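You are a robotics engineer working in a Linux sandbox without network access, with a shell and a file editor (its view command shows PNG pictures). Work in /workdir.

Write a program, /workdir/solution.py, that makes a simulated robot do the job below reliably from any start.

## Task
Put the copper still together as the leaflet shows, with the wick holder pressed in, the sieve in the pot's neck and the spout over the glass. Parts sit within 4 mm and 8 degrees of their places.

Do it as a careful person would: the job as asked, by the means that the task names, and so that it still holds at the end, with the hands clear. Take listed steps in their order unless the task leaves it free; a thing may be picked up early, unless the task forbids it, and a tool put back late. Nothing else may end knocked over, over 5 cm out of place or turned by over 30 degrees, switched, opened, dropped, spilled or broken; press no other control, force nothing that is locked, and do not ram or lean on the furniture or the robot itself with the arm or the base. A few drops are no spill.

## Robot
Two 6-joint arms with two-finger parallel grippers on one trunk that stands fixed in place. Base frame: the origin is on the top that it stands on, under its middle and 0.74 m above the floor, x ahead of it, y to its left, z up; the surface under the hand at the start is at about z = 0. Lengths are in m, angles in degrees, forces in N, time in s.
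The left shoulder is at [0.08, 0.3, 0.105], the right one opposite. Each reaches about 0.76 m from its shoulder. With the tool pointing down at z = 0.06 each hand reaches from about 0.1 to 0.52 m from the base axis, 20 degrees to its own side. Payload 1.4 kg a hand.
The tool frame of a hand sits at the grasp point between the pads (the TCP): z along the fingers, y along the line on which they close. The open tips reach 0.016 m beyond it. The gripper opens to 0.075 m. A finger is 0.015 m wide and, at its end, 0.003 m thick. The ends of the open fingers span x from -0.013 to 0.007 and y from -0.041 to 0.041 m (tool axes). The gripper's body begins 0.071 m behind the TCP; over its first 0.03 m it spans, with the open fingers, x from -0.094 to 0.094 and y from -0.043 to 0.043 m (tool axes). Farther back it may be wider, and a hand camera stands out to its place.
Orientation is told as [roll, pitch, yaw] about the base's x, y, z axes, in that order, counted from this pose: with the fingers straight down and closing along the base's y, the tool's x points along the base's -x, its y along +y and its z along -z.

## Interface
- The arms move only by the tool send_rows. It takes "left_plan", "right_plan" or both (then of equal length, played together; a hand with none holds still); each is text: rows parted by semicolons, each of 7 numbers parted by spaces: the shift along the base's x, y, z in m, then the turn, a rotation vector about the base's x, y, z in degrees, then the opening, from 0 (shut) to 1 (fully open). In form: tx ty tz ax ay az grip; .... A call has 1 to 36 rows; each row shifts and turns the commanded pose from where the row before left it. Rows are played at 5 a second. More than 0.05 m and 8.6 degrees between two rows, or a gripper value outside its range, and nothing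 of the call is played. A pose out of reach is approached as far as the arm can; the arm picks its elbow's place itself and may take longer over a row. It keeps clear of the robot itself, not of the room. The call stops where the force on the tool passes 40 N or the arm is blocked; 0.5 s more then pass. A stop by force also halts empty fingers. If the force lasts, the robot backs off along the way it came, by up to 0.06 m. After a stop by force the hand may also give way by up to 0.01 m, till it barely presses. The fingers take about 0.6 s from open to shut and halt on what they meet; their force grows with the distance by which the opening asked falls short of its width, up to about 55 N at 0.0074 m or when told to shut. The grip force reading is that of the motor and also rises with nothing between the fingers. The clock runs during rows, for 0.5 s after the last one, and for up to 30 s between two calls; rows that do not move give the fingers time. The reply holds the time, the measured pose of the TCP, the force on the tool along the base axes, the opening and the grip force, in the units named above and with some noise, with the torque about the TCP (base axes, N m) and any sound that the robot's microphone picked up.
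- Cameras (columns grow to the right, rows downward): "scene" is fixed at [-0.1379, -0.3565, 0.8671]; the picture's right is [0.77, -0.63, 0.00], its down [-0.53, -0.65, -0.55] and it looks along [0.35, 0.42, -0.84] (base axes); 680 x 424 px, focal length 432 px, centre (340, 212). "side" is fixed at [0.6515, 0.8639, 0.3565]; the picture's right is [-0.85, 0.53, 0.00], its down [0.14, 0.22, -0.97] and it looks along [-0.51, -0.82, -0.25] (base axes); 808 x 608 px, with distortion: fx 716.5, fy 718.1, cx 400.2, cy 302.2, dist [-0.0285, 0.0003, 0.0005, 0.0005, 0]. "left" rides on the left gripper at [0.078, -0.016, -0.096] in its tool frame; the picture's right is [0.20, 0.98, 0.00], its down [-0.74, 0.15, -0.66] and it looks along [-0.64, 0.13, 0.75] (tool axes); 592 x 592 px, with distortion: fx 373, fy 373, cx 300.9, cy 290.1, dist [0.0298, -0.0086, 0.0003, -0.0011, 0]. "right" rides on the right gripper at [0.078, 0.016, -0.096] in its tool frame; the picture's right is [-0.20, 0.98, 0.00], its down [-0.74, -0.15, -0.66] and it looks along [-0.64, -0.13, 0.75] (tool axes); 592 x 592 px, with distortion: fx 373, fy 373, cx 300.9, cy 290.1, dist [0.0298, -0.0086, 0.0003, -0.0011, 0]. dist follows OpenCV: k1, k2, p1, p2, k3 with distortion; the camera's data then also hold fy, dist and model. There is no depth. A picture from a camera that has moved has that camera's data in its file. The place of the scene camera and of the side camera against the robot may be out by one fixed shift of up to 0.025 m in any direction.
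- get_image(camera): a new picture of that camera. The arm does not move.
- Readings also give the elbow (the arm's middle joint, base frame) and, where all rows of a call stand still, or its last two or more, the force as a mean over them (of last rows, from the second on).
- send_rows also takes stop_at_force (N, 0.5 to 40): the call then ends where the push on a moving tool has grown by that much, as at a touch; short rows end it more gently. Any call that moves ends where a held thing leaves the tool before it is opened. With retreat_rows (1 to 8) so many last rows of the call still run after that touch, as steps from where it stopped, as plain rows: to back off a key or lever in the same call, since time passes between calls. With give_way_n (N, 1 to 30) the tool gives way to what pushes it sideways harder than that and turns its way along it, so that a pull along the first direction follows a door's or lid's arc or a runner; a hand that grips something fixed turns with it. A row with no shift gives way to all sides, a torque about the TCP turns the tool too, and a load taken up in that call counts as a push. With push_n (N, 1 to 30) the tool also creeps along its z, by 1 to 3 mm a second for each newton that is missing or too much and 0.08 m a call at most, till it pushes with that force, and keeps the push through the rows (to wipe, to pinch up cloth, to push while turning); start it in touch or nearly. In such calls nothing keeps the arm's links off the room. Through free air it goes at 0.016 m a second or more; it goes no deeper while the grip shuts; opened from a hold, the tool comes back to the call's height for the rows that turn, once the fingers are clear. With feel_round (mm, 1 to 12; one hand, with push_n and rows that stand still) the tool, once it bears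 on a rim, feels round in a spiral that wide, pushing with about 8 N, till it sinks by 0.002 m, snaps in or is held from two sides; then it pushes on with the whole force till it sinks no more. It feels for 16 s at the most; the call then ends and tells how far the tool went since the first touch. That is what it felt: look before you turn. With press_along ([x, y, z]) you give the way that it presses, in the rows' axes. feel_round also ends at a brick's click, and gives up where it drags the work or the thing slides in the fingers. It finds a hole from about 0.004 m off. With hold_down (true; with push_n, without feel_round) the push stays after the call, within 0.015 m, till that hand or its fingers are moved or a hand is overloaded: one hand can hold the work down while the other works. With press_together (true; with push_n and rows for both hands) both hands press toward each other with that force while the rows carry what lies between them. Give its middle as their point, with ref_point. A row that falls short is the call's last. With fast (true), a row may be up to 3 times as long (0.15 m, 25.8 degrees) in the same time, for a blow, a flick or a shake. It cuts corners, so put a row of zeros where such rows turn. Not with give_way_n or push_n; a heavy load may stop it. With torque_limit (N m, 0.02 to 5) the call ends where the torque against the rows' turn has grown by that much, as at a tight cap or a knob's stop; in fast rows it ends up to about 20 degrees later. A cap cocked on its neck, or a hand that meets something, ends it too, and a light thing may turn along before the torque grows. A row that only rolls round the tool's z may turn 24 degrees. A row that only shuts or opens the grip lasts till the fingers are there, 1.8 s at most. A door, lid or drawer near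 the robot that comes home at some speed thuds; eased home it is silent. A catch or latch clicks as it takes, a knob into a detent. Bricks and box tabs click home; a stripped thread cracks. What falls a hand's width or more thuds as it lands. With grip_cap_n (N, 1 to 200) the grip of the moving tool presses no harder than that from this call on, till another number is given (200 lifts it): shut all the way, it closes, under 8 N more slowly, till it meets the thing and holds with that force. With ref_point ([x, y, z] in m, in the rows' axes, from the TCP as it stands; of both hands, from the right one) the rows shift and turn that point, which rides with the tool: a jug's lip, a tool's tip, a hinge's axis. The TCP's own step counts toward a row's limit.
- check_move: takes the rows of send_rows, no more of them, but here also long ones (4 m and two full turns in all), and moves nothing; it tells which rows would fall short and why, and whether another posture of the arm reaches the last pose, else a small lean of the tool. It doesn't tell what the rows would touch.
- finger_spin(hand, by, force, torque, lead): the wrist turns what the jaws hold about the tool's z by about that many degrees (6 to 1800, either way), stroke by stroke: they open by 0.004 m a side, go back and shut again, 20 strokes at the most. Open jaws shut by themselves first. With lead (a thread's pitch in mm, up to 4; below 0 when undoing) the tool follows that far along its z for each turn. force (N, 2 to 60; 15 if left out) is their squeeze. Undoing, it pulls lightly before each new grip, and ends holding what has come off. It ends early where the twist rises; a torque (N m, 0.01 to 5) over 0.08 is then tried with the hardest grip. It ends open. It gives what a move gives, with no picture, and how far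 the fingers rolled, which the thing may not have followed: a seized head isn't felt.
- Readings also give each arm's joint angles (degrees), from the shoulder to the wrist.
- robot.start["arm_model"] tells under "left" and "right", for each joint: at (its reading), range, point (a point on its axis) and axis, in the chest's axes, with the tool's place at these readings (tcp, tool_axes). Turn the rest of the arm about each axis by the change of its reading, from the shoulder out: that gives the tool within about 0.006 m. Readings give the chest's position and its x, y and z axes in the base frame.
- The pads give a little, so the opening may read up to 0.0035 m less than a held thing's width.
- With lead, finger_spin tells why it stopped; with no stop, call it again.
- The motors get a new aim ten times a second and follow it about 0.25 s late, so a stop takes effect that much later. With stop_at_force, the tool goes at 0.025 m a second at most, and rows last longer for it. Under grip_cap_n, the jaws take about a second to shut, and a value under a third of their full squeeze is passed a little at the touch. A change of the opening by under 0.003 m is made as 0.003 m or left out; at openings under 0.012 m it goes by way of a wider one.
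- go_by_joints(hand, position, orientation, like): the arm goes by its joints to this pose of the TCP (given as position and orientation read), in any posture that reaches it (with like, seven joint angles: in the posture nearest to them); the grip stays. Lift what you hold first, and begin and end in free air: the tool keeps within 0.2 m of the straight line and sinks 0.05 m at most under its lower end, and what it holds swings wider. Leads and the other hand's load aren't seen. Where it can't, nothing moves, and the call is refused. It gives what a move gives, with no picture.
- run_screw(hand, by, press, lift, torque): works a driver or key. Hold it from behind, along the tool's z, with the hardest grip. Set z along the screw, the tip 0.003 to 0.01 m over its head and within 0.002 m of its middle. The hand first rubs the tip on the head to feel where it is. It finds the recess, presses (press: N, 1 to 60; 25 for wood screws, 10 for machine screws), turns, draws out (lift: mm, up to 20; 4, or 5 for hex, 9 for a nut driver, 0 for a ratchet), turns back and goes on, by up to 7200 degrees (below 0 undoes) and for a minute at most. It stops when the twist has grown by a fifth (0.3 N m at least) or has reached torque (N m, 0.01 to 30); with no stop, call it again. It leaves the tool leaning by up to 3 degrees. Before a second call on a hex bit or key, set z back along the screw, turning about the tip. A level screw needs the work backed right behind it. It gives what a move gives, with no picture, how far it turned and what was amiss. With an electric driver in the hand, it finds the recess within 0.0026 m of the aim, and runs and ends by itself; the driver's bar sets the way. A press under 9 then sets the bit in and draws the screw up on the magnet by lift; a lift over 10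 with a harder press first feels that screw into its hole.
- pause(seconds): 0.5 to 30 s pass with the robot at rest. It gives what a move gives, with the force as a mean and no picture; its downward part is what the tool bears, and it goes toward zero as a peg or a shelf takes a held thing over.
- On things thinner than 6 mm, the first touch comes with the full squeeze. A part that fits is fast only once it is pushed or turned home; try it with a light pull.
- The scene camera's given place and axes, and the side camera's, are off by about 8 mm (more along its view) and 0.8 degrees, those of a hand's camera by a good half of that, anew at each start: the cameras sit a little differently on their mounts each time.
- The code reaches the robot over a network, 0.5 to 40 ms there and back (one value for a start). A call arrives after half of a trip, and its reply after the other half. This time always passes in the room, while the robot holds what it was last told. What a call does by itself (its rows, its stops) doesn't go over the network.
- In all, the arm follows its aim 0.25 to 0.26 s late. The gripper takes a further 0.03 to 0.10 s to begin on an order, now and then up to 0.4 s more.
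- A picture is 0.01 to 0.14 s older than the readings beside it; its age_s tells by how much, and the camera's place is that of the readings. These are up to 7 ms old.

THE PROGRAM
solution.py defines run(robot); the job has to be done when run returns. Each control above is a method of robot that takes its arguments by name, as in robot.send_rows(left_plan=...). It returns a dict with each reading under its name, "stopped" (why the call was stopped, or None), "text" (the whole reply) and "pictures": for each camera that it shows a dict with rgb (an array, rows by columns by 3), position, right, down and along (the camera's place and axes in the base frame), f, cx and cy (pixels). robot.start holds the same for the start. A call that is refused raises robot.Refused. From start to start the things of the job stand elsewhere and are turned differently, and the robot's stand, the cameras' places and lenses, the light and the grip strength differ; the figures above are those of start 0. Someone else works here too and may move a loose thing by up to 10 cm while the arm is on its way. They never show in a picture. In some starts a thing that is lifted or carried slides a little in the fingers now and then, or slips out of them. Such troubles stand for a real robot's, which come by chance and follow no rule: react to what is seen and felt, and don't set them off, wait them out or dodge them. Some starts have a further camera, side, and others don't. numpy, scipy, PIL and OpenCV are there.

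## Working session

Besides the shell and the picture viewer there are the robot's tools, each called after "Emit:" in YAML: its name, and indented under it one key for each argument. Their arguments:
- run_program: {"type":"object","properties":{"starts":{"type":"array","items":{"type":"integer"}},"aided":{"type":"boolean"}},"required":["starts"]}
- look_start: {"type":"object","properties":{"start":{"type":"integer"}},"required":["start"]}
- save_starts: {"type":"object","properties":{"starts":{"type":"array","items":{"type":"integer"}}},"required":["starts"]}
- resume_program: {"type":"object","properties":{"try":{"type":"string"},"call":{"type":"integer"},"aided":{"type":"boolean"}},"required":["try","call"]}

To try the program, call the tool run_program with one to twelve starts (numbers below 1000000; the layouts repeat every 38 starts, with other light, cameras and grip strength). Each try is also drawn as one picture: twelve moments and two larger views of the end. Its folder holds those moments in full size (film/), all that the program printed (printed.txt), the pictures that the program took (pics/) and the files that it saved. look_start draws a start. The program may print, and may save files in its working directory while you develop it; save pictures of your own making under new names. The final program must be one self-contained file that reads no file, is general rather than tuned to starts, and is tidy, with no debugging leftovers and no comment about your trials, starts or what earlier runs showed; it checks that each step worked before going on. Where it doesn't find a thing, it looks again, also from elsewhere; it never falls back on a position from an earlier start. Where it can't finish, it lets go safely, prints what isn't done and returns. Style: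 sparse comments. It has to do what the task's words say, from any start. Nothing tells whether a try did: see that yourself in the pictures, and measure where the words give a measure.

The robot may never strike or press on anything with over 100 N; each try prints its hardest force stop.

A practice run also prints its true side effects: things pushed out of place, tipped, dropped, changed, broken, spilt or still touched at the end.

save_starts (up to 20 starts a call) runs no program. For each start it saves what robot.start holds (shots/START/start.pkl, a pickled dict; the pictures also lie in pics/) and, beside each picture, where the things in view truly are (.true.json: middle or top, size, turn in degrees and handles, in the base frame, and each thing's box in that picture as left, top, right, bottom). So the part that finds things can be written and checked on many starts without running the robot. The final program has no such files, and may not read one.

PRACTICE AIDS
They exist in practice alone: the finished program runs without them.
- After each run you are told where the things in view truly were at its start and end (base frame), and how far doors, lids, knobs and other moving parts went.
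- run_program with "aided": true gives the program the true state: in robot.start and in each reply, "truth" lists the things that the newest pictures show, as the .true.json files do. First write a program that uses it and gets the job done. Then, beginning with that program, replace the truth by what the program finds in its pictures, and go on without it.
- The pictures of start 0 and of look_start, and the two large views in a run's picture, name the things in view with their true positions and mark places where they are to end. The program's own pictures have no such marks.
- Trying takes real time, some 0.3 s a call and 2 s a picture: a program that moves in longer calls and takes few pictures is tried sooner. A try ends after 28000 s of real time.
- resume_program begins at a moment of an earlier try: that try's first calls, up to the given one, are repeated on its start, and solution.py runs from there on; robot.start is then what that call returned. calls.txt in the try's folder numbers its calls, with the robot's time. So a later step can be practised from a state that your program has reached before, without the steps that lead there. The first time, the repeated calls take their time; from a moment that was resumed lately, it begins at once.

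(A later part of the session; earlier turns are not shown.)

Emit:
run_program:
  starts: [1000,1001,1002,1003,1004,1005,1006,1007,1008,1009,1010,1011]

```text
start 1000: the program ran to its end; ended at 692 s after 450 calls; force stops 0; side effects: none; picture: runs/051_start1000/film.png
truly, at the start (base frame, m): spirit burner middle [0.197, -0.01, 0.015], turned -177.0 degrees; iron trivet middle [0.467, 0.034, 0.034], turned 169.0 degrees; copper pot middle [0.5, 0.312, 0.045], turned 146.0 degrees; herb sieve middle [0.225, 0.22, 0.019], turned 134.0 degrees; copper column middle [0.348, 0.31, 0.029], turned 78.0 degrees; copper onion dome middle [0.477, 0.162, 0.037], turned -30.0 degrees; small glass middle [0.148, -0.24, 0.02], turned -111.0 degrees; copper cooling pail middle [0.377, -0.443, 0.045], turned 74.0 degrees; copper coil middle [0.211, -0.467, 0.024], turned -95.0 degrees; swan neck pipe middle [0.47, -0.335, 0.077], turned -90.0 degrees; round thermometer middle [0.332, -0.222, 0.015], turned 88.0 degrees; wick holder middle [0.179, -0.307, 0.011], turned 140.0 degrees; leaflet middle [0.649, -0.05, 0.133], turned -90.0 degrees
truly, at the end (base frame, m): spirit burner middle [0.33, 0.025, 0.035], turned -82.0 degrees; iron trivet middle [0.329, 0.025, 0.054], turned 150.0 degrees; copper pot middle [0.329, 0.025, 0.125], turned 98.0 degrees; herb sieve middle [0.33, 0.026, 0.169], turned 58.0 degrees; copper column middle [0.328, 0.025, 0.187], turned 124.0 degrees; copper onion dome middle [0.328, 0.026, 0.24], turned -59.0 degrees; small glass middle [0.33, -0.17, 0.04], turned -21.0 degrees; copper cooling pail middle [0.331, -0.118, 0.115], turned -88.0 degrees; copper coil middle [0.331, -0.105, 0.135], turned 101.0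 degrees; swan neck pipe middle [0.33, -0.04, 0.251], turned -89.0 degrees; round thermometer middle [0.329, 0.025, 0.316], turned -33.0 degrees; wick holder middle [0.33, 0.025, 0.055], turned -129.0 degrees
the glass lies elsewhere
the still is put together

start 1001: the program ran to its end; ended at 699 s after 440 calls; force stops 0; side effects: none; picture: runs/051_start1001/film.png
truly, at the start (base frame, m): spirit burner middle [0.492, 0.457, 0.015], turned -169.0 degrees; iron trivet middle [0.183, 0.71, 0.034], turned -61.0 degrees; copper pot middle [0.123, 0.518, 0.045], turned 25.0 degrees; herb sieve middle [0.272, 0.441, 0.019], turned -80.0 degrees; copper column middle [0.479, 0.351, 0.029], turned 60.0 degrees; copper onion dome middle [0.474, 0.674, 0.037], turned -4.0 degrees; small glass middle [0.489, 0.143, 0.02], turned 83.0 degrees; copper cooling pail middle [0.173, 0.194, 0.045], turned -67.0 degrees; copper coil middle [0.588, -0.059, 0.024], turned -30.0 degrees; swan neck pipe middle [0.47, -0.035, 0.077], turned -90.0 degrees; round thermometer middle [0.205, -0.215, 0.016], turned -174.0 degrees; wick holder middle [0.369, -0.064, 0.011], turned -59.0 degrees; leaflet middle [0.649, 0.25, 0.133], turned -90.0 degrees; oak stave middle [0.375, -0.693, 0.048], turned -180.0 degrees; oak stave middle [0.285, -0.693, 0.048], turned -180.0 degrees
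truly, at the end (base frame, m): spirit burner middle [0.331, 0.325, 0.035], turned -169.0 degrees; iron trivet middle [0.33, 0.324, 0.054], turned -90.0 degrees; copper pot middle [0.33, 0.324, 0.125], turned -64.0 degrees; herb sieve middle [0.33, 0.323, 0.169], turned -94.0 degrees; copper column middle [0.33, 0.324, 0.187], turned 125.0 degrees; copper onion dome middle [0.33, 0.325, 0.24], turned -15.0 degrees; small glass middle [0.331, 0.128, 0.04], turned -125.0 degrees; copper cooling pail middle [0.33, 0.182, 0.115], turned -89.0 degrees; copper coil middle [0.33, 0.195, 0.135], turned 128.0 degrees; swan neck pipe middle [0.33, 0.26, 0.251], turned -90.0 degrees; round thermometer middle [0.33, 0.325, 0.316], turned -98.0 degrees; wick holder middle [0.331, 0.325, 0.055], turned 125.0 degrees
the still is put together

start 1002: the program ran to its end; ended at 574 s after 395 calls; force stops 0; side effects: none; picture: runs/051_start1002/film.png
truly, at the start (base frame, m): spirit burner middle [0.203, 0.114, 0.015], turned 50.0 degrees; iron trivet middle [0.475, 0.086, 0.034], turned 79.0 degrees; copper pot middle [0.481, 0.325, 0.045], turned -55.0 degrees; herb sieve middle [0.079, 0.168, 0.019], turned 131.0 degrees; copper column middle [0.49, -0.146, 0.029], turned -67.0 degrees; copper onion dome middle [0.22, 0.356, 0.037], turned 120.0 degrees; small glass middle [0.215, -0.15, 0.02], turned 65.0 degrees; copper cooling pail middle [0.133, -0.508, 0.045], turned -91.0 degrees; copper coil middle [0.142, -0.023, 0.024], turned -51.0 degrees; swan neck pipe middle [0.47, -0.335, 0.077], turned -90.0 degrees; round thermometer middle [0.538, -0.28, 0.016], turned 66.0 degrees; wick holder middle [0.378, -0.437, 0.011], turned -102.0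 degrees; leaflet middle [0.651, -0.026, 0.133], turned -90.0 degrees
truly, at the end (base frame, m): spirit burner middle [0.33, 0.026, 0.035], turned 51.0 degrees; iron trivet middle [0.33, 0.025, 0.054], turned 30.0 degrees; copper pot middle [0.33, 0.026, 0.125], turned -106.0 degrees; herb sieve middle [0.331, 0.025, 0.169], turned 86.0 degrees; copper column middle [0.329, 0.026, 0.187], turned -34.0 degrees; copper onion dome middle [0.329, 0.025, 0.24], turned 107.0 degrees; small glass middle [0.33, -0.17, 0.04], turned 171.0 degrees; copper cooling pail middle [0.33, -0.119, 0.115], turned -87.0 degrees; copper coil middle [0.33, -0.105, 0.135], turned -153.0 degrees; swan neck pipe middle [0.33, -0.039, 0.251], turned -90.0 degrees; round thermometer middle [0.33, 0.026, 0.316], turned 67.0 degrees; wick holder middle [0.33, 0.026, 0.055], turned 166.0 degrees
the still is put together

start 1003: the program ran to its end; ended at 558 s after 377 calls; force stops 0; side effects: none; picture: runs/051_start1003/film.png
truly, at the start (base frame, m): spirit burner middle [0.111, 0.11, 0.015], turned 110.0 degrees; iron trivet middle [0.288, 0.248, 0.034], turned 122.0 degrees; copper pot middle [0.569, 0.196, 0.045], turned -20.0 degrees; herb sieve middle [0.21, 0.012, 0.019], turned -124.0 degrees; copper column middle [0.332, 0.131, 0.029], turned 37.0 degrees; copper onion dome middle [0.442, 0.379, 0.037], turned 118.0 degrees; small glass middle [0.382, -0.32, 0.02], turned 108.0 degrees; copper cooling pail middle [0.457, -0.133, 0.045], turned -168.0 degrees; copper coil middle [0.114, -0.095, 0.024], turned -6.0 degrees; swan neck pipe middle [0.47, -0.385, 0.077], turned -90.0 degrees; round thermometer middle [0.168, -0.402, 0.016],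 turned -91.0 degrees; wick holder middle [0.449, -0.495, 0.011], turned 36.0 degrees; leaflet middle [0.642, -0.148, 0.133], turned -91.0 degrees
truly, at the end (base frame, m): spirit burner middle [0.329, -0.024, 0.035], turned 171.0 degrees; iron trivet middle [0.33, -0.026, 0.054], turned 150.0 degrees; copper pot middle [0.329, -0.025, 0.125], turned -69.0 degrees; herb sieve middle [0.33, -0.026, 0.169], turned -142.0 degrees; copper column middle [0.33, -0.026, 0.187], turned 24.0 degrees; copper onion dome middle [0.329, -0.026, 0.24], turned 64.0 degrees; small glass middle [0.33, -0.221, 0.04], turned 135.0 degrees; copper cooling pail middle [0.33, -0.169, 0.115], turned -90.0 degrees; copper coil middle [0.331, -0.156, 0.135], turned -104.0 degrees; swan neck pipe middle [0.33, -0.09, 0.251], turned -89.0 degrees; round thermometer middle [0.329, -0.025, 0.316], turned -77.0 degrees; wick holder middle [0.329, -0.024, 0.055], turned -137.0 degrees
the glass lies elsewhere
the still is put together

start 1004: the program ran to its end; ended at 606 s after 410 calls; force stops 0; side effects: none; picture: runs/051_start1004/film.png
truly, at the start (base frame, m): spirit burner middle [0.474, 0.317, 0.015], turned -19.0 degrees; iron trivet middle [0.463, -0.004, 0.034], turned -126.0 degrees; copper pot middle [0.195, 0.291, 0.045], turned 175.0 degrees; herb sieve middle [0.519, 0.241, 0.019], turned 0.0 degrees; copper column middle [0.429, 0.156, 0.029], turned -174.0 degrees; copper onion dome middle [0.33, 0.189, 0.037], turned -114.0 degrees; small glass middle [0.142, -0.397, 0.02], turned 107.0 degrees; copper cooling pail middle [0.345, -0.426, 0.045], turned -63.0 degrees; copper coil middle [0.504, -0.294, 0.024], turned -129.0 degrees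; swan neck pipe middle [0.47, -0.435, 0.077], turned -90.0 degrees; round thermometer middle [0.153, -0.236, 0.016], turned -172.0 degrees; wick holder middle [0.201, -0.193, 0.011], turned -75.0 degrees
truly, at the end (base frame, m): spirit burner middle [0.331, -0.075, 0.035], turned -80.0 degrees; iron trivet middle [0.331, -0.075, 0.054], turned -90.0 degrees; copper pot middle [0.331, -0.074, 0.125], turned 116.0 degrees; herb sieve middle [0.331, -0.075, 0.169], turned -46.0 degrees; copper column middle [0.331, -0.075, 0.187], turned -124.0 degrees; copper onion dome middle [0.331, -0.076, 0.24], turned 170.0 degrees; small glass middle [0.329, -0.272, 0.04], turned 12.0 degrees; copper cooling pail middle [0.33, -0.219, 0.115], turned -90.0 degrees; copper coil middle [0.331, -0.206, 0.135], turned 178.0 degrees; swan neck pipe middle [0.331, -0.14, 0.251], turned -90.0 degrees; round thermometer middle [0.331, -0.075, 0.316], turned -23.0 degrees; wick holder middle [0.331, -0.075, 0.055], turned -163.0 degrees; leaflet middle [0.649, -0.15, 0.133], turned -90.0 degrees
the right arm was stopped: out of reach
the still is put together

start 1005: the program ran to its end; ended at 752 s after 458 calls; force stops 0; side effects: none; picture: runs/051_start1005/film.png
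truly, at the start (base frame, m): spirit burner middle [0.216, 0.063, 0.015], turned 59.0 degrees; iron trivet middle [0.457, 0.037, 0.034], turned 9.0 degrees; copper pot middle [0.109, 0.081, 0.045], turned 92.0 degrees; herb sieve middle [0.317, 0.026, 0.019], turned -158.0 degrees; copper column middle [0.471, -0.144, 0.029], turned 169.0 degrees; copper onion dome middle [0.238, 0.326, 0.037], turned 145.0 degrees; small glass middle [0.155, -0.238, 0.02], turned 145.0 degrees; copper cooling pail middle [0.194, -0.092, 0.045], turned 85.0 degrees; copper coil middle [0.358, -0.442, 0.024], turned 77.0 degrees; swan neck pipe middle [0.47, -0.435, 0.077], turned -90.0 degrees; round thermometer middle [0.372, -0.539, 0.016], turned 56.0 degrees; wick holder middle [0.516, -0.422, 0.011], turned -106.0 degrees
truly, at the end (base frame, m): spirit burner middle [0.33, -0.076, 0.035], turned 32.0 degrees; iron trivet middle [0.33, -0.076, 0.054], turned 30.0 degrees; copper pot middle [0.33, -0.076, 0.125], turned 92.0 degrees; herb sieve middle [0.33, -0.075, 0.169], turned -112.0 degrees; copper column middle [0.33, -0.076, 0.187], turned 133.0 degrees; copper onion dome middle [0.33, -0.076, 0.24], turned 36.0 degrees; small glass middle [0.33, -0.27, 0.04], turned 56.0 degrees; copper cooling pail middle [0.33, -0.218, 0.115], turned -90.0 degrees; copper coil middle [0.33, -0.205, 0.135], turned -179.0 degrees; swan neck pipe middle [0.33, -0.141, 0.251], turned -90.0 degrees; round thermometer middle [0.33, -0.075, 0.316], turned 178.0 degrees; wick holder middle [0.33, -0.076, 0.055], turned 161.0 degrees
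the burner lies elsewhere
the burner lies elsewhere
the still is put together

start 1006: the program ran to its end; ended at 654 s after 430 calls; force stops 0; side effects: none; picture: runs/051_start1006/film.png
truly, at the start (base frame, m): spirit burner middle [0.337, 0.293, 0.015], turned 80.0 degrees; iron trivet middle [0.178, 0.442, 0.034], turned -99.0 degrees; copper pot middle [0.447, 0.163, 0.045], turned -148.0 degrees; herb sieve middle [0.444, 0.007, 0.019], turned -168.0 degrees; copper column middle [0.256, 0.221, 0.029], turned -161.0 degrees; copper onion dome middle [0.313, 0.539, 0.037], turned 108.0 degrees; small glass middle [0.218, 0.072, 0.02], turned 58.0 degrees; copper cooling pail middle [0.065, -0.149, 0.045], turned -80.0 degrees; copper coil middle [0.203, -0.355, 0.024], turned -94.0 degrees; swan neck pipe middle [0.47, -0.235, 0.077], turned -90.0 degrees; round thermometer middle [0.512, -0.057, 0.016], turned 159.0 degrees; wick holder middle [0.309, -0.242, 0.014], turned -8.0 degrees; leaflet middle [0.649, 0.05, 0.133], turned -90.0 degrees
truly, at the end (base frame, m): spirit burner middle [0.33, 0.125, 0.035], turned 19.0 degrees; iron trivet middle [0.33, 0.124, 0.054], turned 150.0 degrees; copper pot middle [0.33, 0.124, 0.125], turned -163.0 degrees; herb sieve middle [0.329, 0.124, 0.169], turned -108.0 degrees; copper column middle [0.331, 0.124, 0.187], turned -142.0 degrees; copper onion dome middle [0.33, 0.125, 0.24], turned 67.0 degrees; small glass middle [0.331, -0.071, 0.04], turned 98.0 degrees; copper cooling pail middle [0.33, -0.018, 0.115], turned -94.0 degrees; copper coil middle [0.331, -0.005, 0.135], turned -164.0 degrees; swan neck pipe middle [0.331, 0.06, 0.251], turned -90.0 degrees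; round thermometer middle [0.331, 0.125, 0.316], turned 87.0 degrees; wick holder middle [0.33, 0.125, 0.055], turned 175.0 degrees
the still is put together

start 1007: the program ran to its end; ended at 548 s after 378 calls; force stops 0; side effects: none; picture: runs/051_start1007/film.png
truly, at the start (base frame, m): spirit burner middle [0.459, 0.435, 0.015], turned 75.0 degrees; iron trivet middle [0.429, 0.596, 0.034], turned -24.0 degrees; copper pot middle [0.58, 0.501, 0.045], turned 177.0 degrees; herb sieve middle [0.431, 0.295, 0.019], turned -171.0 degrees; copper column middle [0.482, 0.219, 0.029], turned -90.0 degrees; copper onion dome middle [0.207, 0.388, 0.037], turned 158.0 degrees; small glass middle [0.389, -0.098, 0.02], turned -159.0 degrees; copper cooling pail middle [0.159, -0.126, 0.045], turned 174.0 degrees; copper coil middle [0.202, 0.004, 0.024], turned -78.0 degrees; swan neck pipe middle [0.47, -0.135, 0.077], turned -90.0 degrees; round thermometer middle [0.226, -0.208, 0.016], turned -34.0 degrees; wick holder middle [0.212, 0.065, 0.011], turned -22.0 degrees; leaflet middle [0.649, 0.15, 0.133], turned -90.0 degrees
truly, at the end (base frame, m): spirit burner middle [0.33, 0.224, 0.035], turned 150.0 degrees; iron trivet middle [0.33, 0.225, 0.054], turned -90.0 degrees; copper pot middle [0.33, 0.224, 0.125], turned 134.0 degrees; herb sieve middle [0.329, 0.223, 0.169], turned -127.0 degrees; copper column middle [0.33, 0.224, 0.187], turned -19.0 degrees; copper onion dome middle [0.329, 0.224, 0.24], turned 159.0 degrees; small glass middle [0.329, 0.03, 0.04], turned -144.0 degrees; copper cooling pail middle [0.33, 0.081, 0.115], turned -89.0 degrees; copper coil middle [0.329, 0.094, 0.135], turned -147.0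 degrees; swan neck pipe middle [0.329, 0.159, 0.251], turned -90.0 degrees; round thermometer middle [0.33, 0.225, 0.316], turned -21.0 degrees
the still is put together

start 1008: the program ran to its end; ended at 792 s after 487 calls; force stops 0; side effects: none; picture: runs/051_start1008/film.png
truly, at the start (base frame, m): spirit burner middle [0.19, 0.015, 0.015], turned -37.0 degrees; iron trivet middle [0.275, 0.434, 0.034], turned -170.0 degrees; copper pot middle [0.443, 0.285, 0.045], turned -35.0 degrees; herb sieve middle [0.475, 0.132, 0.019], turned -172.0 degrees; copper column middle [0.489, 0.444, 0.029], turned 37.0 degrees; copper onion dome middle [0.401, 0.43, 0.037], turned -90.0 degrees; small glass middle [0.21, 0.106, 0.02], turned -104.0 degrees; copper cooling pail middle [0.4, -0.312, 0.045], turned 94.0 degrees; copper coil middle [0.334, -0.298, 0.024], turned -9.0 degrees; swan neck pipe middle [0.47, -0.185, 0.077], turned -90.0 degrees; round thermometer middle [0.556, -0.156, 0.016], turned 126.0 degrees; wick holder middle [0.316, -0.338, 0.011], turned -44.0 degrees; leaflet middle [0.633, 0.105, 0.133], turned -93.0 degrees
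truly, at the end (base frame, m): spirit burner middle [0.329, 0.174, 0.035], turned 83.0 degrees; iron trivet middle [0.33, 0.175, 0.054], turned 150.0 degrees; copper pot middle [0.33, 0.174, 0.125], turned -67.0 degrees; herb sieve middle [0.331, 0.174, 0.169], turned -129.0 degrees; copper column middle [0.33, 0.174, 0.187], turned 51.0 degrees; copper onion dome middle [0.329, 0.174, 0.24], turned -150.0 degrees; small glass middle [0.331, -0.02, 0.04], turned -76.0 degrees; copper cooling pail middle [0.33, 0.032, 0.115], turned -86.0 degrees; copper coil middle [0.33, 0.045, 0.135], turned -57.0 degrees; swan neck pipe middle [0.329, 0.11, 0.251], turned -90.0 degrees; round thermometer middle [0.33, 0.175, 0.316], turned 29.0 degrees; wick holder middle [0.329, 0.174, 0.055], turned 145.0 degrees
the coil has slipped out of the hand
the dome lies elsewhere
the dome lies elsewhere
the still is put together

start 1009: the program ran to its end; ended at 671 s after 452 calls; force stops 0; side effects: none; picture: runs/051_start1009/film.png
truly, at the start (base frame, m): spirit burner middle [0.302, 0.368, 0.015], turned -149.0 degrees; iron trivet middle [0.143, 0.562, 0.034], turned -89.0 degrees; copper pot middle [0.485, 0.478, 0.045], turned 97.0 degrees; herb sieve middle [0.461, 0.257, 0.019], turned 43.0 degrees; copper column middle [0.296, 0.467, 0.029], turned -82.0 degrees; copper onion dome middle [0.44, 0.373, 0.037], turned -177.0 degrees; small glass middle [0.077, -0.13, 0.02], turned 119.0 degrees; copper cooling pail middle [0.448, 0.124, 0.045], turned -52.0 degrees; copper coil middle [0.437, -0.308, 0.024], turned 106.0 degrees; swan neck pipe middle [0.47, -0.135, 0.077], turned -90.0 degrees; round thermometer middle [0.319,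 -0.094, 0.016], turned -153.0 degrees; wick holder middle [0.497, -0.03, 0.011], turned -90.0 degrees; leaflet middle [0.626, 0.161, 0.133], turned -88.0 degrees
truly, at the end (base frame, m): spirit burner middle [0.331, 0.225, 0.035], turned -1.0 degrees; iron trivet middle [0.33, 0.224, 0.054], turned 150.0 degrees; copper pot middle [0.33, 0.224, 0.125], turned 46.0 degrees; herb sieve middle [0.329, 0.224, 0.169], turned 88.0 degrees; copper column middle [0.329, 0.224, 0.187], turned -51.0 degrees; copper onion dome middle [0.329, 0.225, 0.24], turned -122.0 degrees; small glass middle [0.331, 0.03, 0.04], turned 44.0 degrees; copper cooling pail middle [0.33, 0.082, 0.115], turned -89.0 degrees; copper coil middle [0.33, 0.095, 0.135], turned 172.0 degrees; swan neck pipe middle [0.329, 0.16, 0.251], turned -90.0 degrees; round thermometer middle [0.329, 0.225, 0.316], turned -154.0 degrees; wick holder middle [0.331, 0.225, 0.055], turned 59.0 degrees; leaflet middle [0.626, 0.161, 0.133], turned -88.0 degrees
the trivet lies elsewhere
the trivet lies elsewhere
the dome has slipped out of the hand
the still is put together

start 1010: the program ran to its end; ended at 632 s after 428 calls; force stops 0; side effects: none; picture: runs/051_start1010/film.png
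truly, at the start (base frame, m): spirit burner middle [0.381, 0.727, 0.015], turned -7.0 degrees; iron trivet middle [0.324, 0.54, 0.034], turned -91.0 degrees; copper pot middle [0.482, 0.546, 0.045], turned 180.0 degrees; herb sieve middle [0.1, 0.594, 0.019], turned 166.0 degrees; copper column middle [0.468, 0.117, 0.029], turned -29.0 degrees; copper onion dome middle [0.337, 0.646, 0.037], turned 166.0 degrees; small glass middle [0.479, 0.286, 0.02], turned -69.0 degrees; copper cooling pail middle [0.374, 0.007, 0.045], turned 2.0 degrees; copper coil middle [0.21, 0.052, 0.024], turned -84.0 degrees; swan neck pipe middle [0.47, -0.035, 0.077], turned -90.0 degrees; round thermometer middle [0.558, -0.069, 0.016], turned 85.0 degrees; wick holder middle [0.43, 0.231, 0.011], turned 99.0 degrees; leaflet middle [0.649, 0.25, 0.133], turned -90.0 degrees; oak stave middle [0.375, -0.693, 0.048], turned -180.0 degrees; oak stave middle [0.285, -0.693, 0.048], turned -180.0 degrees
truly, at the end (base frame, m): spirit burner middle [0.33, 0.325, 0.035], turned -38.0 degrees; iron trivet middle [0.33, 0.325, 0.054], turned -90.0 degrees; copper pot middle [0.329, 0.324, 0.125], turned 150.0 degrees; herb sieve middle [0.33, 0.325, 0.169], turned 90.0 degrees; copper column middle [0.329, 0.324, 0.187], turned 67.0 degrees; copper onion dome middle [0.329, 0.324, 0.24], turned 93.0 degrees; small glass middle [0.33, 0.129, 0.04], turned -55.0 degrees; copper cooling pail middle [0.331, 0.182, 0.115], turned -87.0 degrees; copper coil middle [0.33, 0.195, 0.135], turned 86.0 degrees; swan neck pipe middle [0.33, 0.259, 0.251], turned -89.0 degrees; round thermometer middle [0.329, 0.325, 0.316], turned 85.0 degrees; wick holder middle [0.33, 0.325, 0.055], turned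 166.0 degrees
the still is put together

start 1011: the program ran to its end; ended at 690 s after 437 calls; force stops 0; side effects: none; picture: runs/051_start1011/film.png
truly, at the start (base frame, m): spirit burner middle [0.472, 0.042, 0.015], turned -144.0 degrees; iron trivet middle [0.189, 0.417, 0.034], turned -90.0 degrees; copper pot middle [0.472, 0.381, 0.045], turned -64.0 degrees; herb sieve middle [0.462, 0.141, 0.019], turned -68.0 degrees; copper column middle [0.227, 0.214, 0.029], turned -50.0 degrees; copper onion dome middle [0.347, 0.426, 0.037], turned -109.0 degrees; small glass middle [0.354, -0.323, 0.02], turned 126.0 degrees; copper cooling pail middle [0.183, -0.355, 0.045], turned -70.0 degrees; copper coil middle [0.467, -0.075, 0.024], turned 93.0 degrees; swan neck pipe middle [0.47, -0.235, 0.077], turned -90.0 degrees; round thermometer middle [0.514, -0.221, 0.016], turned -41.0 degrees; wick holder middle [0.412, 0.079, 0.011], turned -74.0 degrees; leaflet middle [0.649, 0.05, 0.133], turned -90.0 degrees
truly, at the end (base frame, m): spirit burner middle [0.33, 0.125, 0.035], turned -158.0 degrees; iron trivet middle [0.33, 0.126, 0.054], turned -90.0 degrees; copper pot middle [0.33, 0.126, 0.125], turned -120.0 degrees; herb sieve middle [0.331, 0.125, 0.169], turned -22.0 degrees; copper column middle [0.33, 0.125, 0.187], turned 8.0 degrees; copper onion dome middle [0.33, 0.126, 0.24], turned -137.0 degrees; small glass middle [0.33, -0.07, 0.04], turned -128.0 degrees; copper cooling pail middle [0.33, -0.018, 0.115], turned -89.0 degrees; copper coil middle [0.33, -0.004, 0.135], turned 113.0 degrees; swan neck pipe middle [0.33, 0.06, 0.251], turned -90.0 degrees; round thermometer middle [0.33, 0.125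, 0.316], turned -152.0 degrees; wick holder middle [0.33, 0.125, 0.055], turned 28.0 degrees
the still is put together
```

View /workdir/runs/051_start1007/film.png

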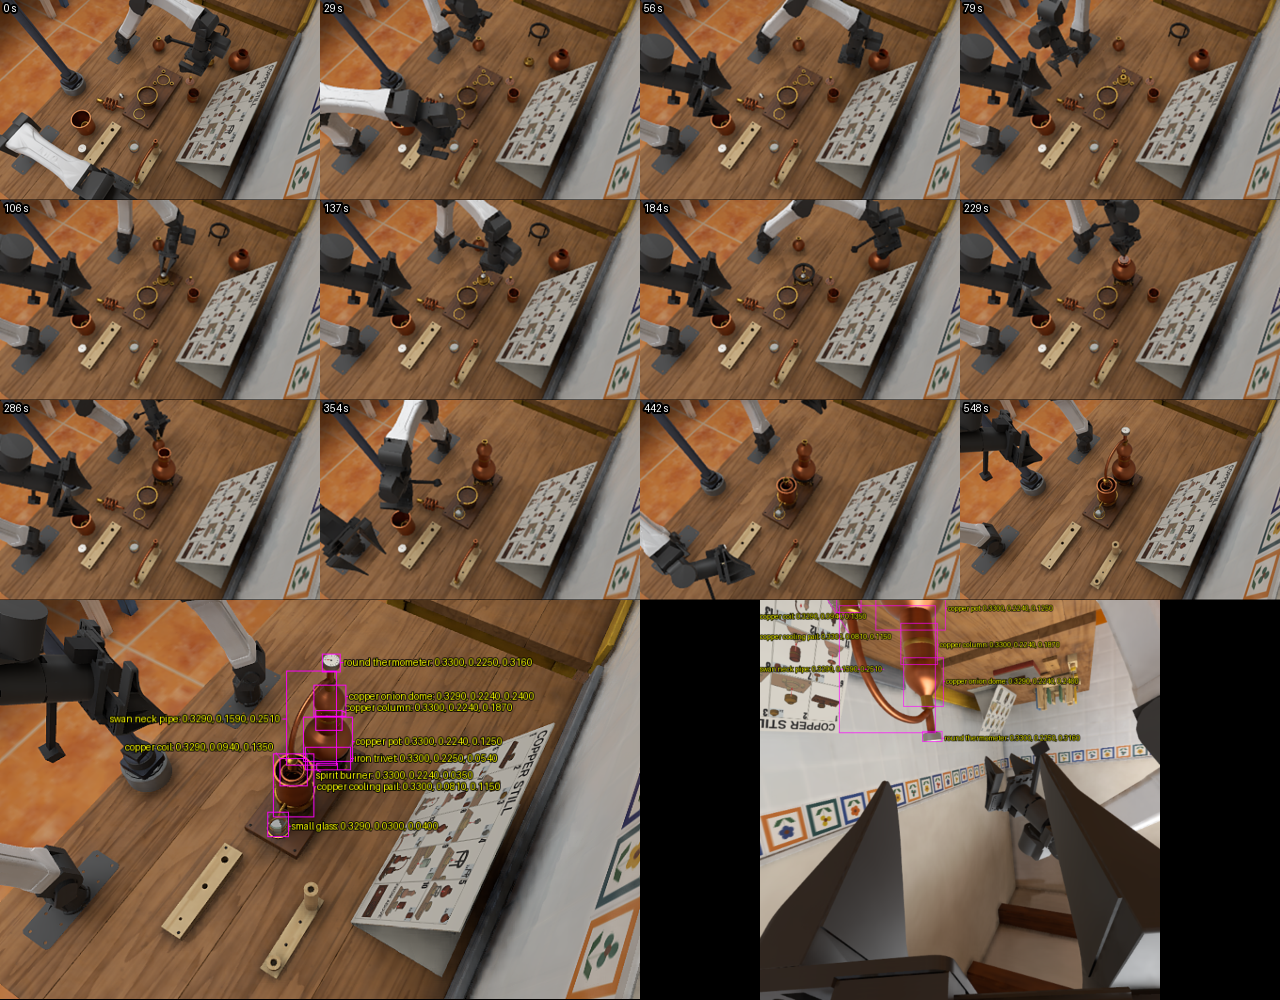

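```bash
cd /workdir; ls runs/051_start1007 runs/051_start1007/film; grep -n -i 'snap\|click\|thud' runs/051_start10*/calls.txt | head -40; tail -5 runs/051_start1007/calls.txt | cut -c1-300
```

```text
runs/051_start1007:
calls.txt
film
film.png
pics
printed.txt
solution.py

runs/051_start1007/film:
00_0s.png
01_29s.png
02_56s.png
03_79s.png
04_106s.png
05_137s.png
06_184s.png
07_229s.png
08_286s.png
09_354s.png
10_442s.png
11_548s.png
374 535.9 s get_image
375 539.7 s send_rows
376 539.7 s get_image
377 544.2 s send_rows
378 548.2 s send_rows
```

```bash
cd /workdir; ls runs/051_start1007/pics | tail -12; ls runs/051_start1007/pics | wc -l; cat dev/pv.py | head -60; cat dev/sm.py | head -60
```

```text
409_left.json
409_left.png
412_left.json
412_left.png
414_left.json
414_left.png
416_left.json
416_left.png
418_left.json
418_left.png
420_right.json
420_right.png
238
"""pv.py RUN first last step [net]: raw pictures of a run, with the net's labels"""
import rv,sys,glob,json,mont
from truth import *
d=glob.glob('/workdir/runs/*'+sys.argv[1])[-1]; F=rv.files(d); ims=[]; tags=[]
ks=list(map(int,sys.argv[2].split(','))) if ',' in sys.argv[2] else range(*map(int,sys.argv[2].split(':')))
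print(len(F))
for k in ks:
    im=cv2.imread(F[k])[:448]; ims.append(im[::-1,::-1].copy()); tags.append('%d %s'%(k%len(F),F[k].split('/')[-1][:5]))
    if 'net' in sys.argv: ims.append(cv2.resize(rv.COL[segment(im[:,:,::-1],layers()).argmax(-1)],None,fx=2,fy=2,interpolation=0)[::-1,::-1].copy()); tags.append('')
mont.mont(ims,4,'/workdir/tmp/a.jpg',(444,336),tags)
"""sm.py RUNGLOB: one line for each run: steps with their picture counts, and troubles"""
import sys,glob,re,itertools
for d in sorted(glob.glob('/workdir/runs/'+sys.argv[1])):
    out=[]; cur=None; n=0; part=None
    def flush():
        global n
        if cur and n>{'P':5,'I':5,'L':2,'X':3,'S':0,'?':0}[cur]: out.append('%s%s%d'%((part or '')[:4],cur,n))
        n=0
    cur='S'
    for l in open(d+'/log.txt'):
        w=l.split()
        if not w: continue
        if w[0]=='pic': n+=1
        elif w[0]=='ADVANCE': flush(); part=w[1]; cur='S'
        elif w[0] in('pick','insert','lay','press','inspect','review'):
            flush(); cur={'pick':'P','insert':'I','lay':'L','press':'X'}.get(w[0],'?')
            if w[0]=='lay': out.append('lay')
        elif w[0]=='forget': out.append('-'+w[1][:4])
        elif w[0]=='!!': out.append('['+re.sub(r'\bthe ','',l[3:].strip())[:34]+']')
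        elif w[0]=='Traceback': out.append('CRASH')
    flush(); print(d.split('start')[-1],' '.join(k if (c:=len(list(g)))==1 else '%s*%d'%(k,c) for k,g in itertools.groupby(out)))
```

```bash
cd /workdir/dev; python3 pv.py 051_start1007 17:33
```

```text
115
```

View /workdir/tmp/a.jpg

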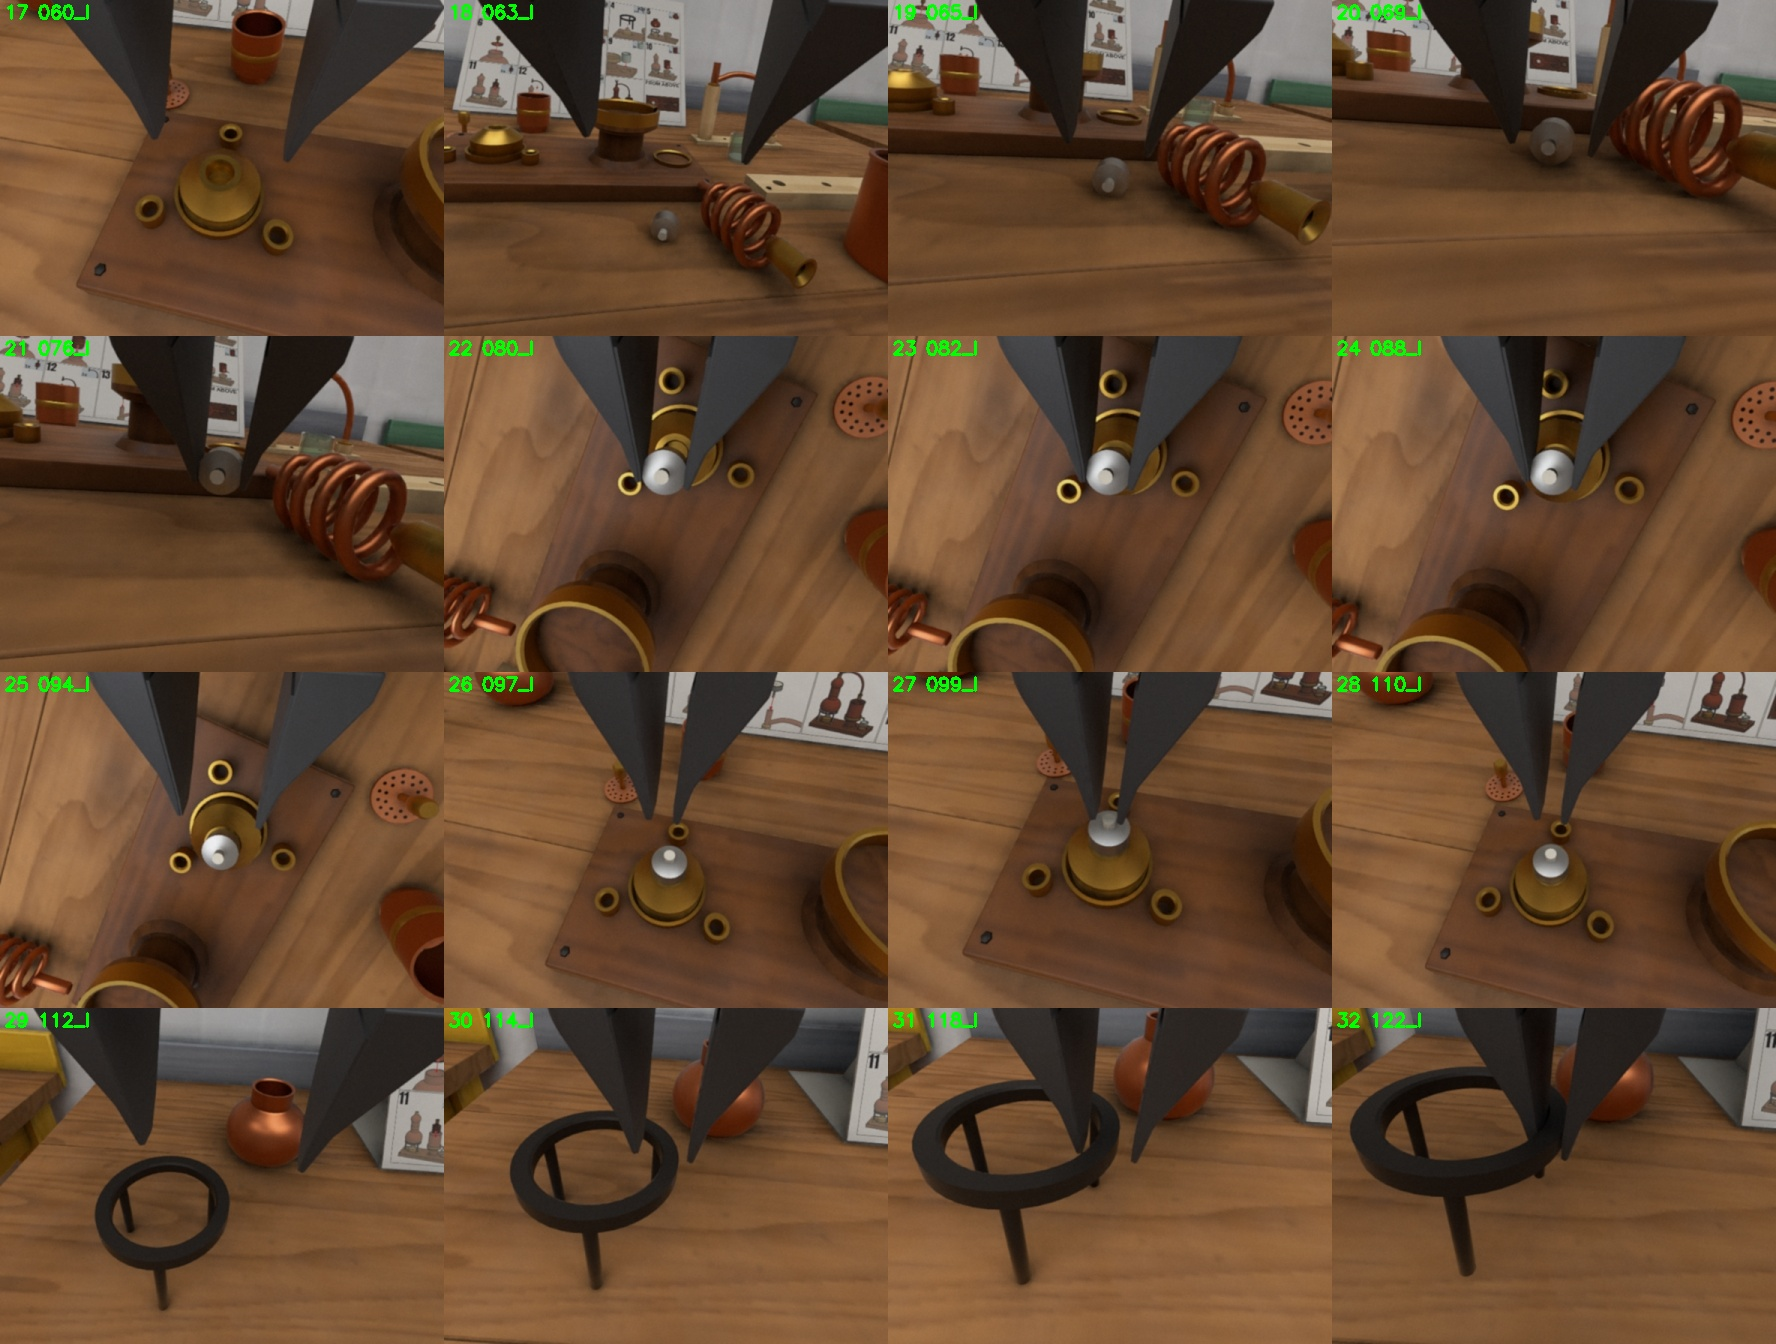

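```bash
cd /workdir/dev; python3 pv.py 051_start1007 107:115
```

```text
115
```

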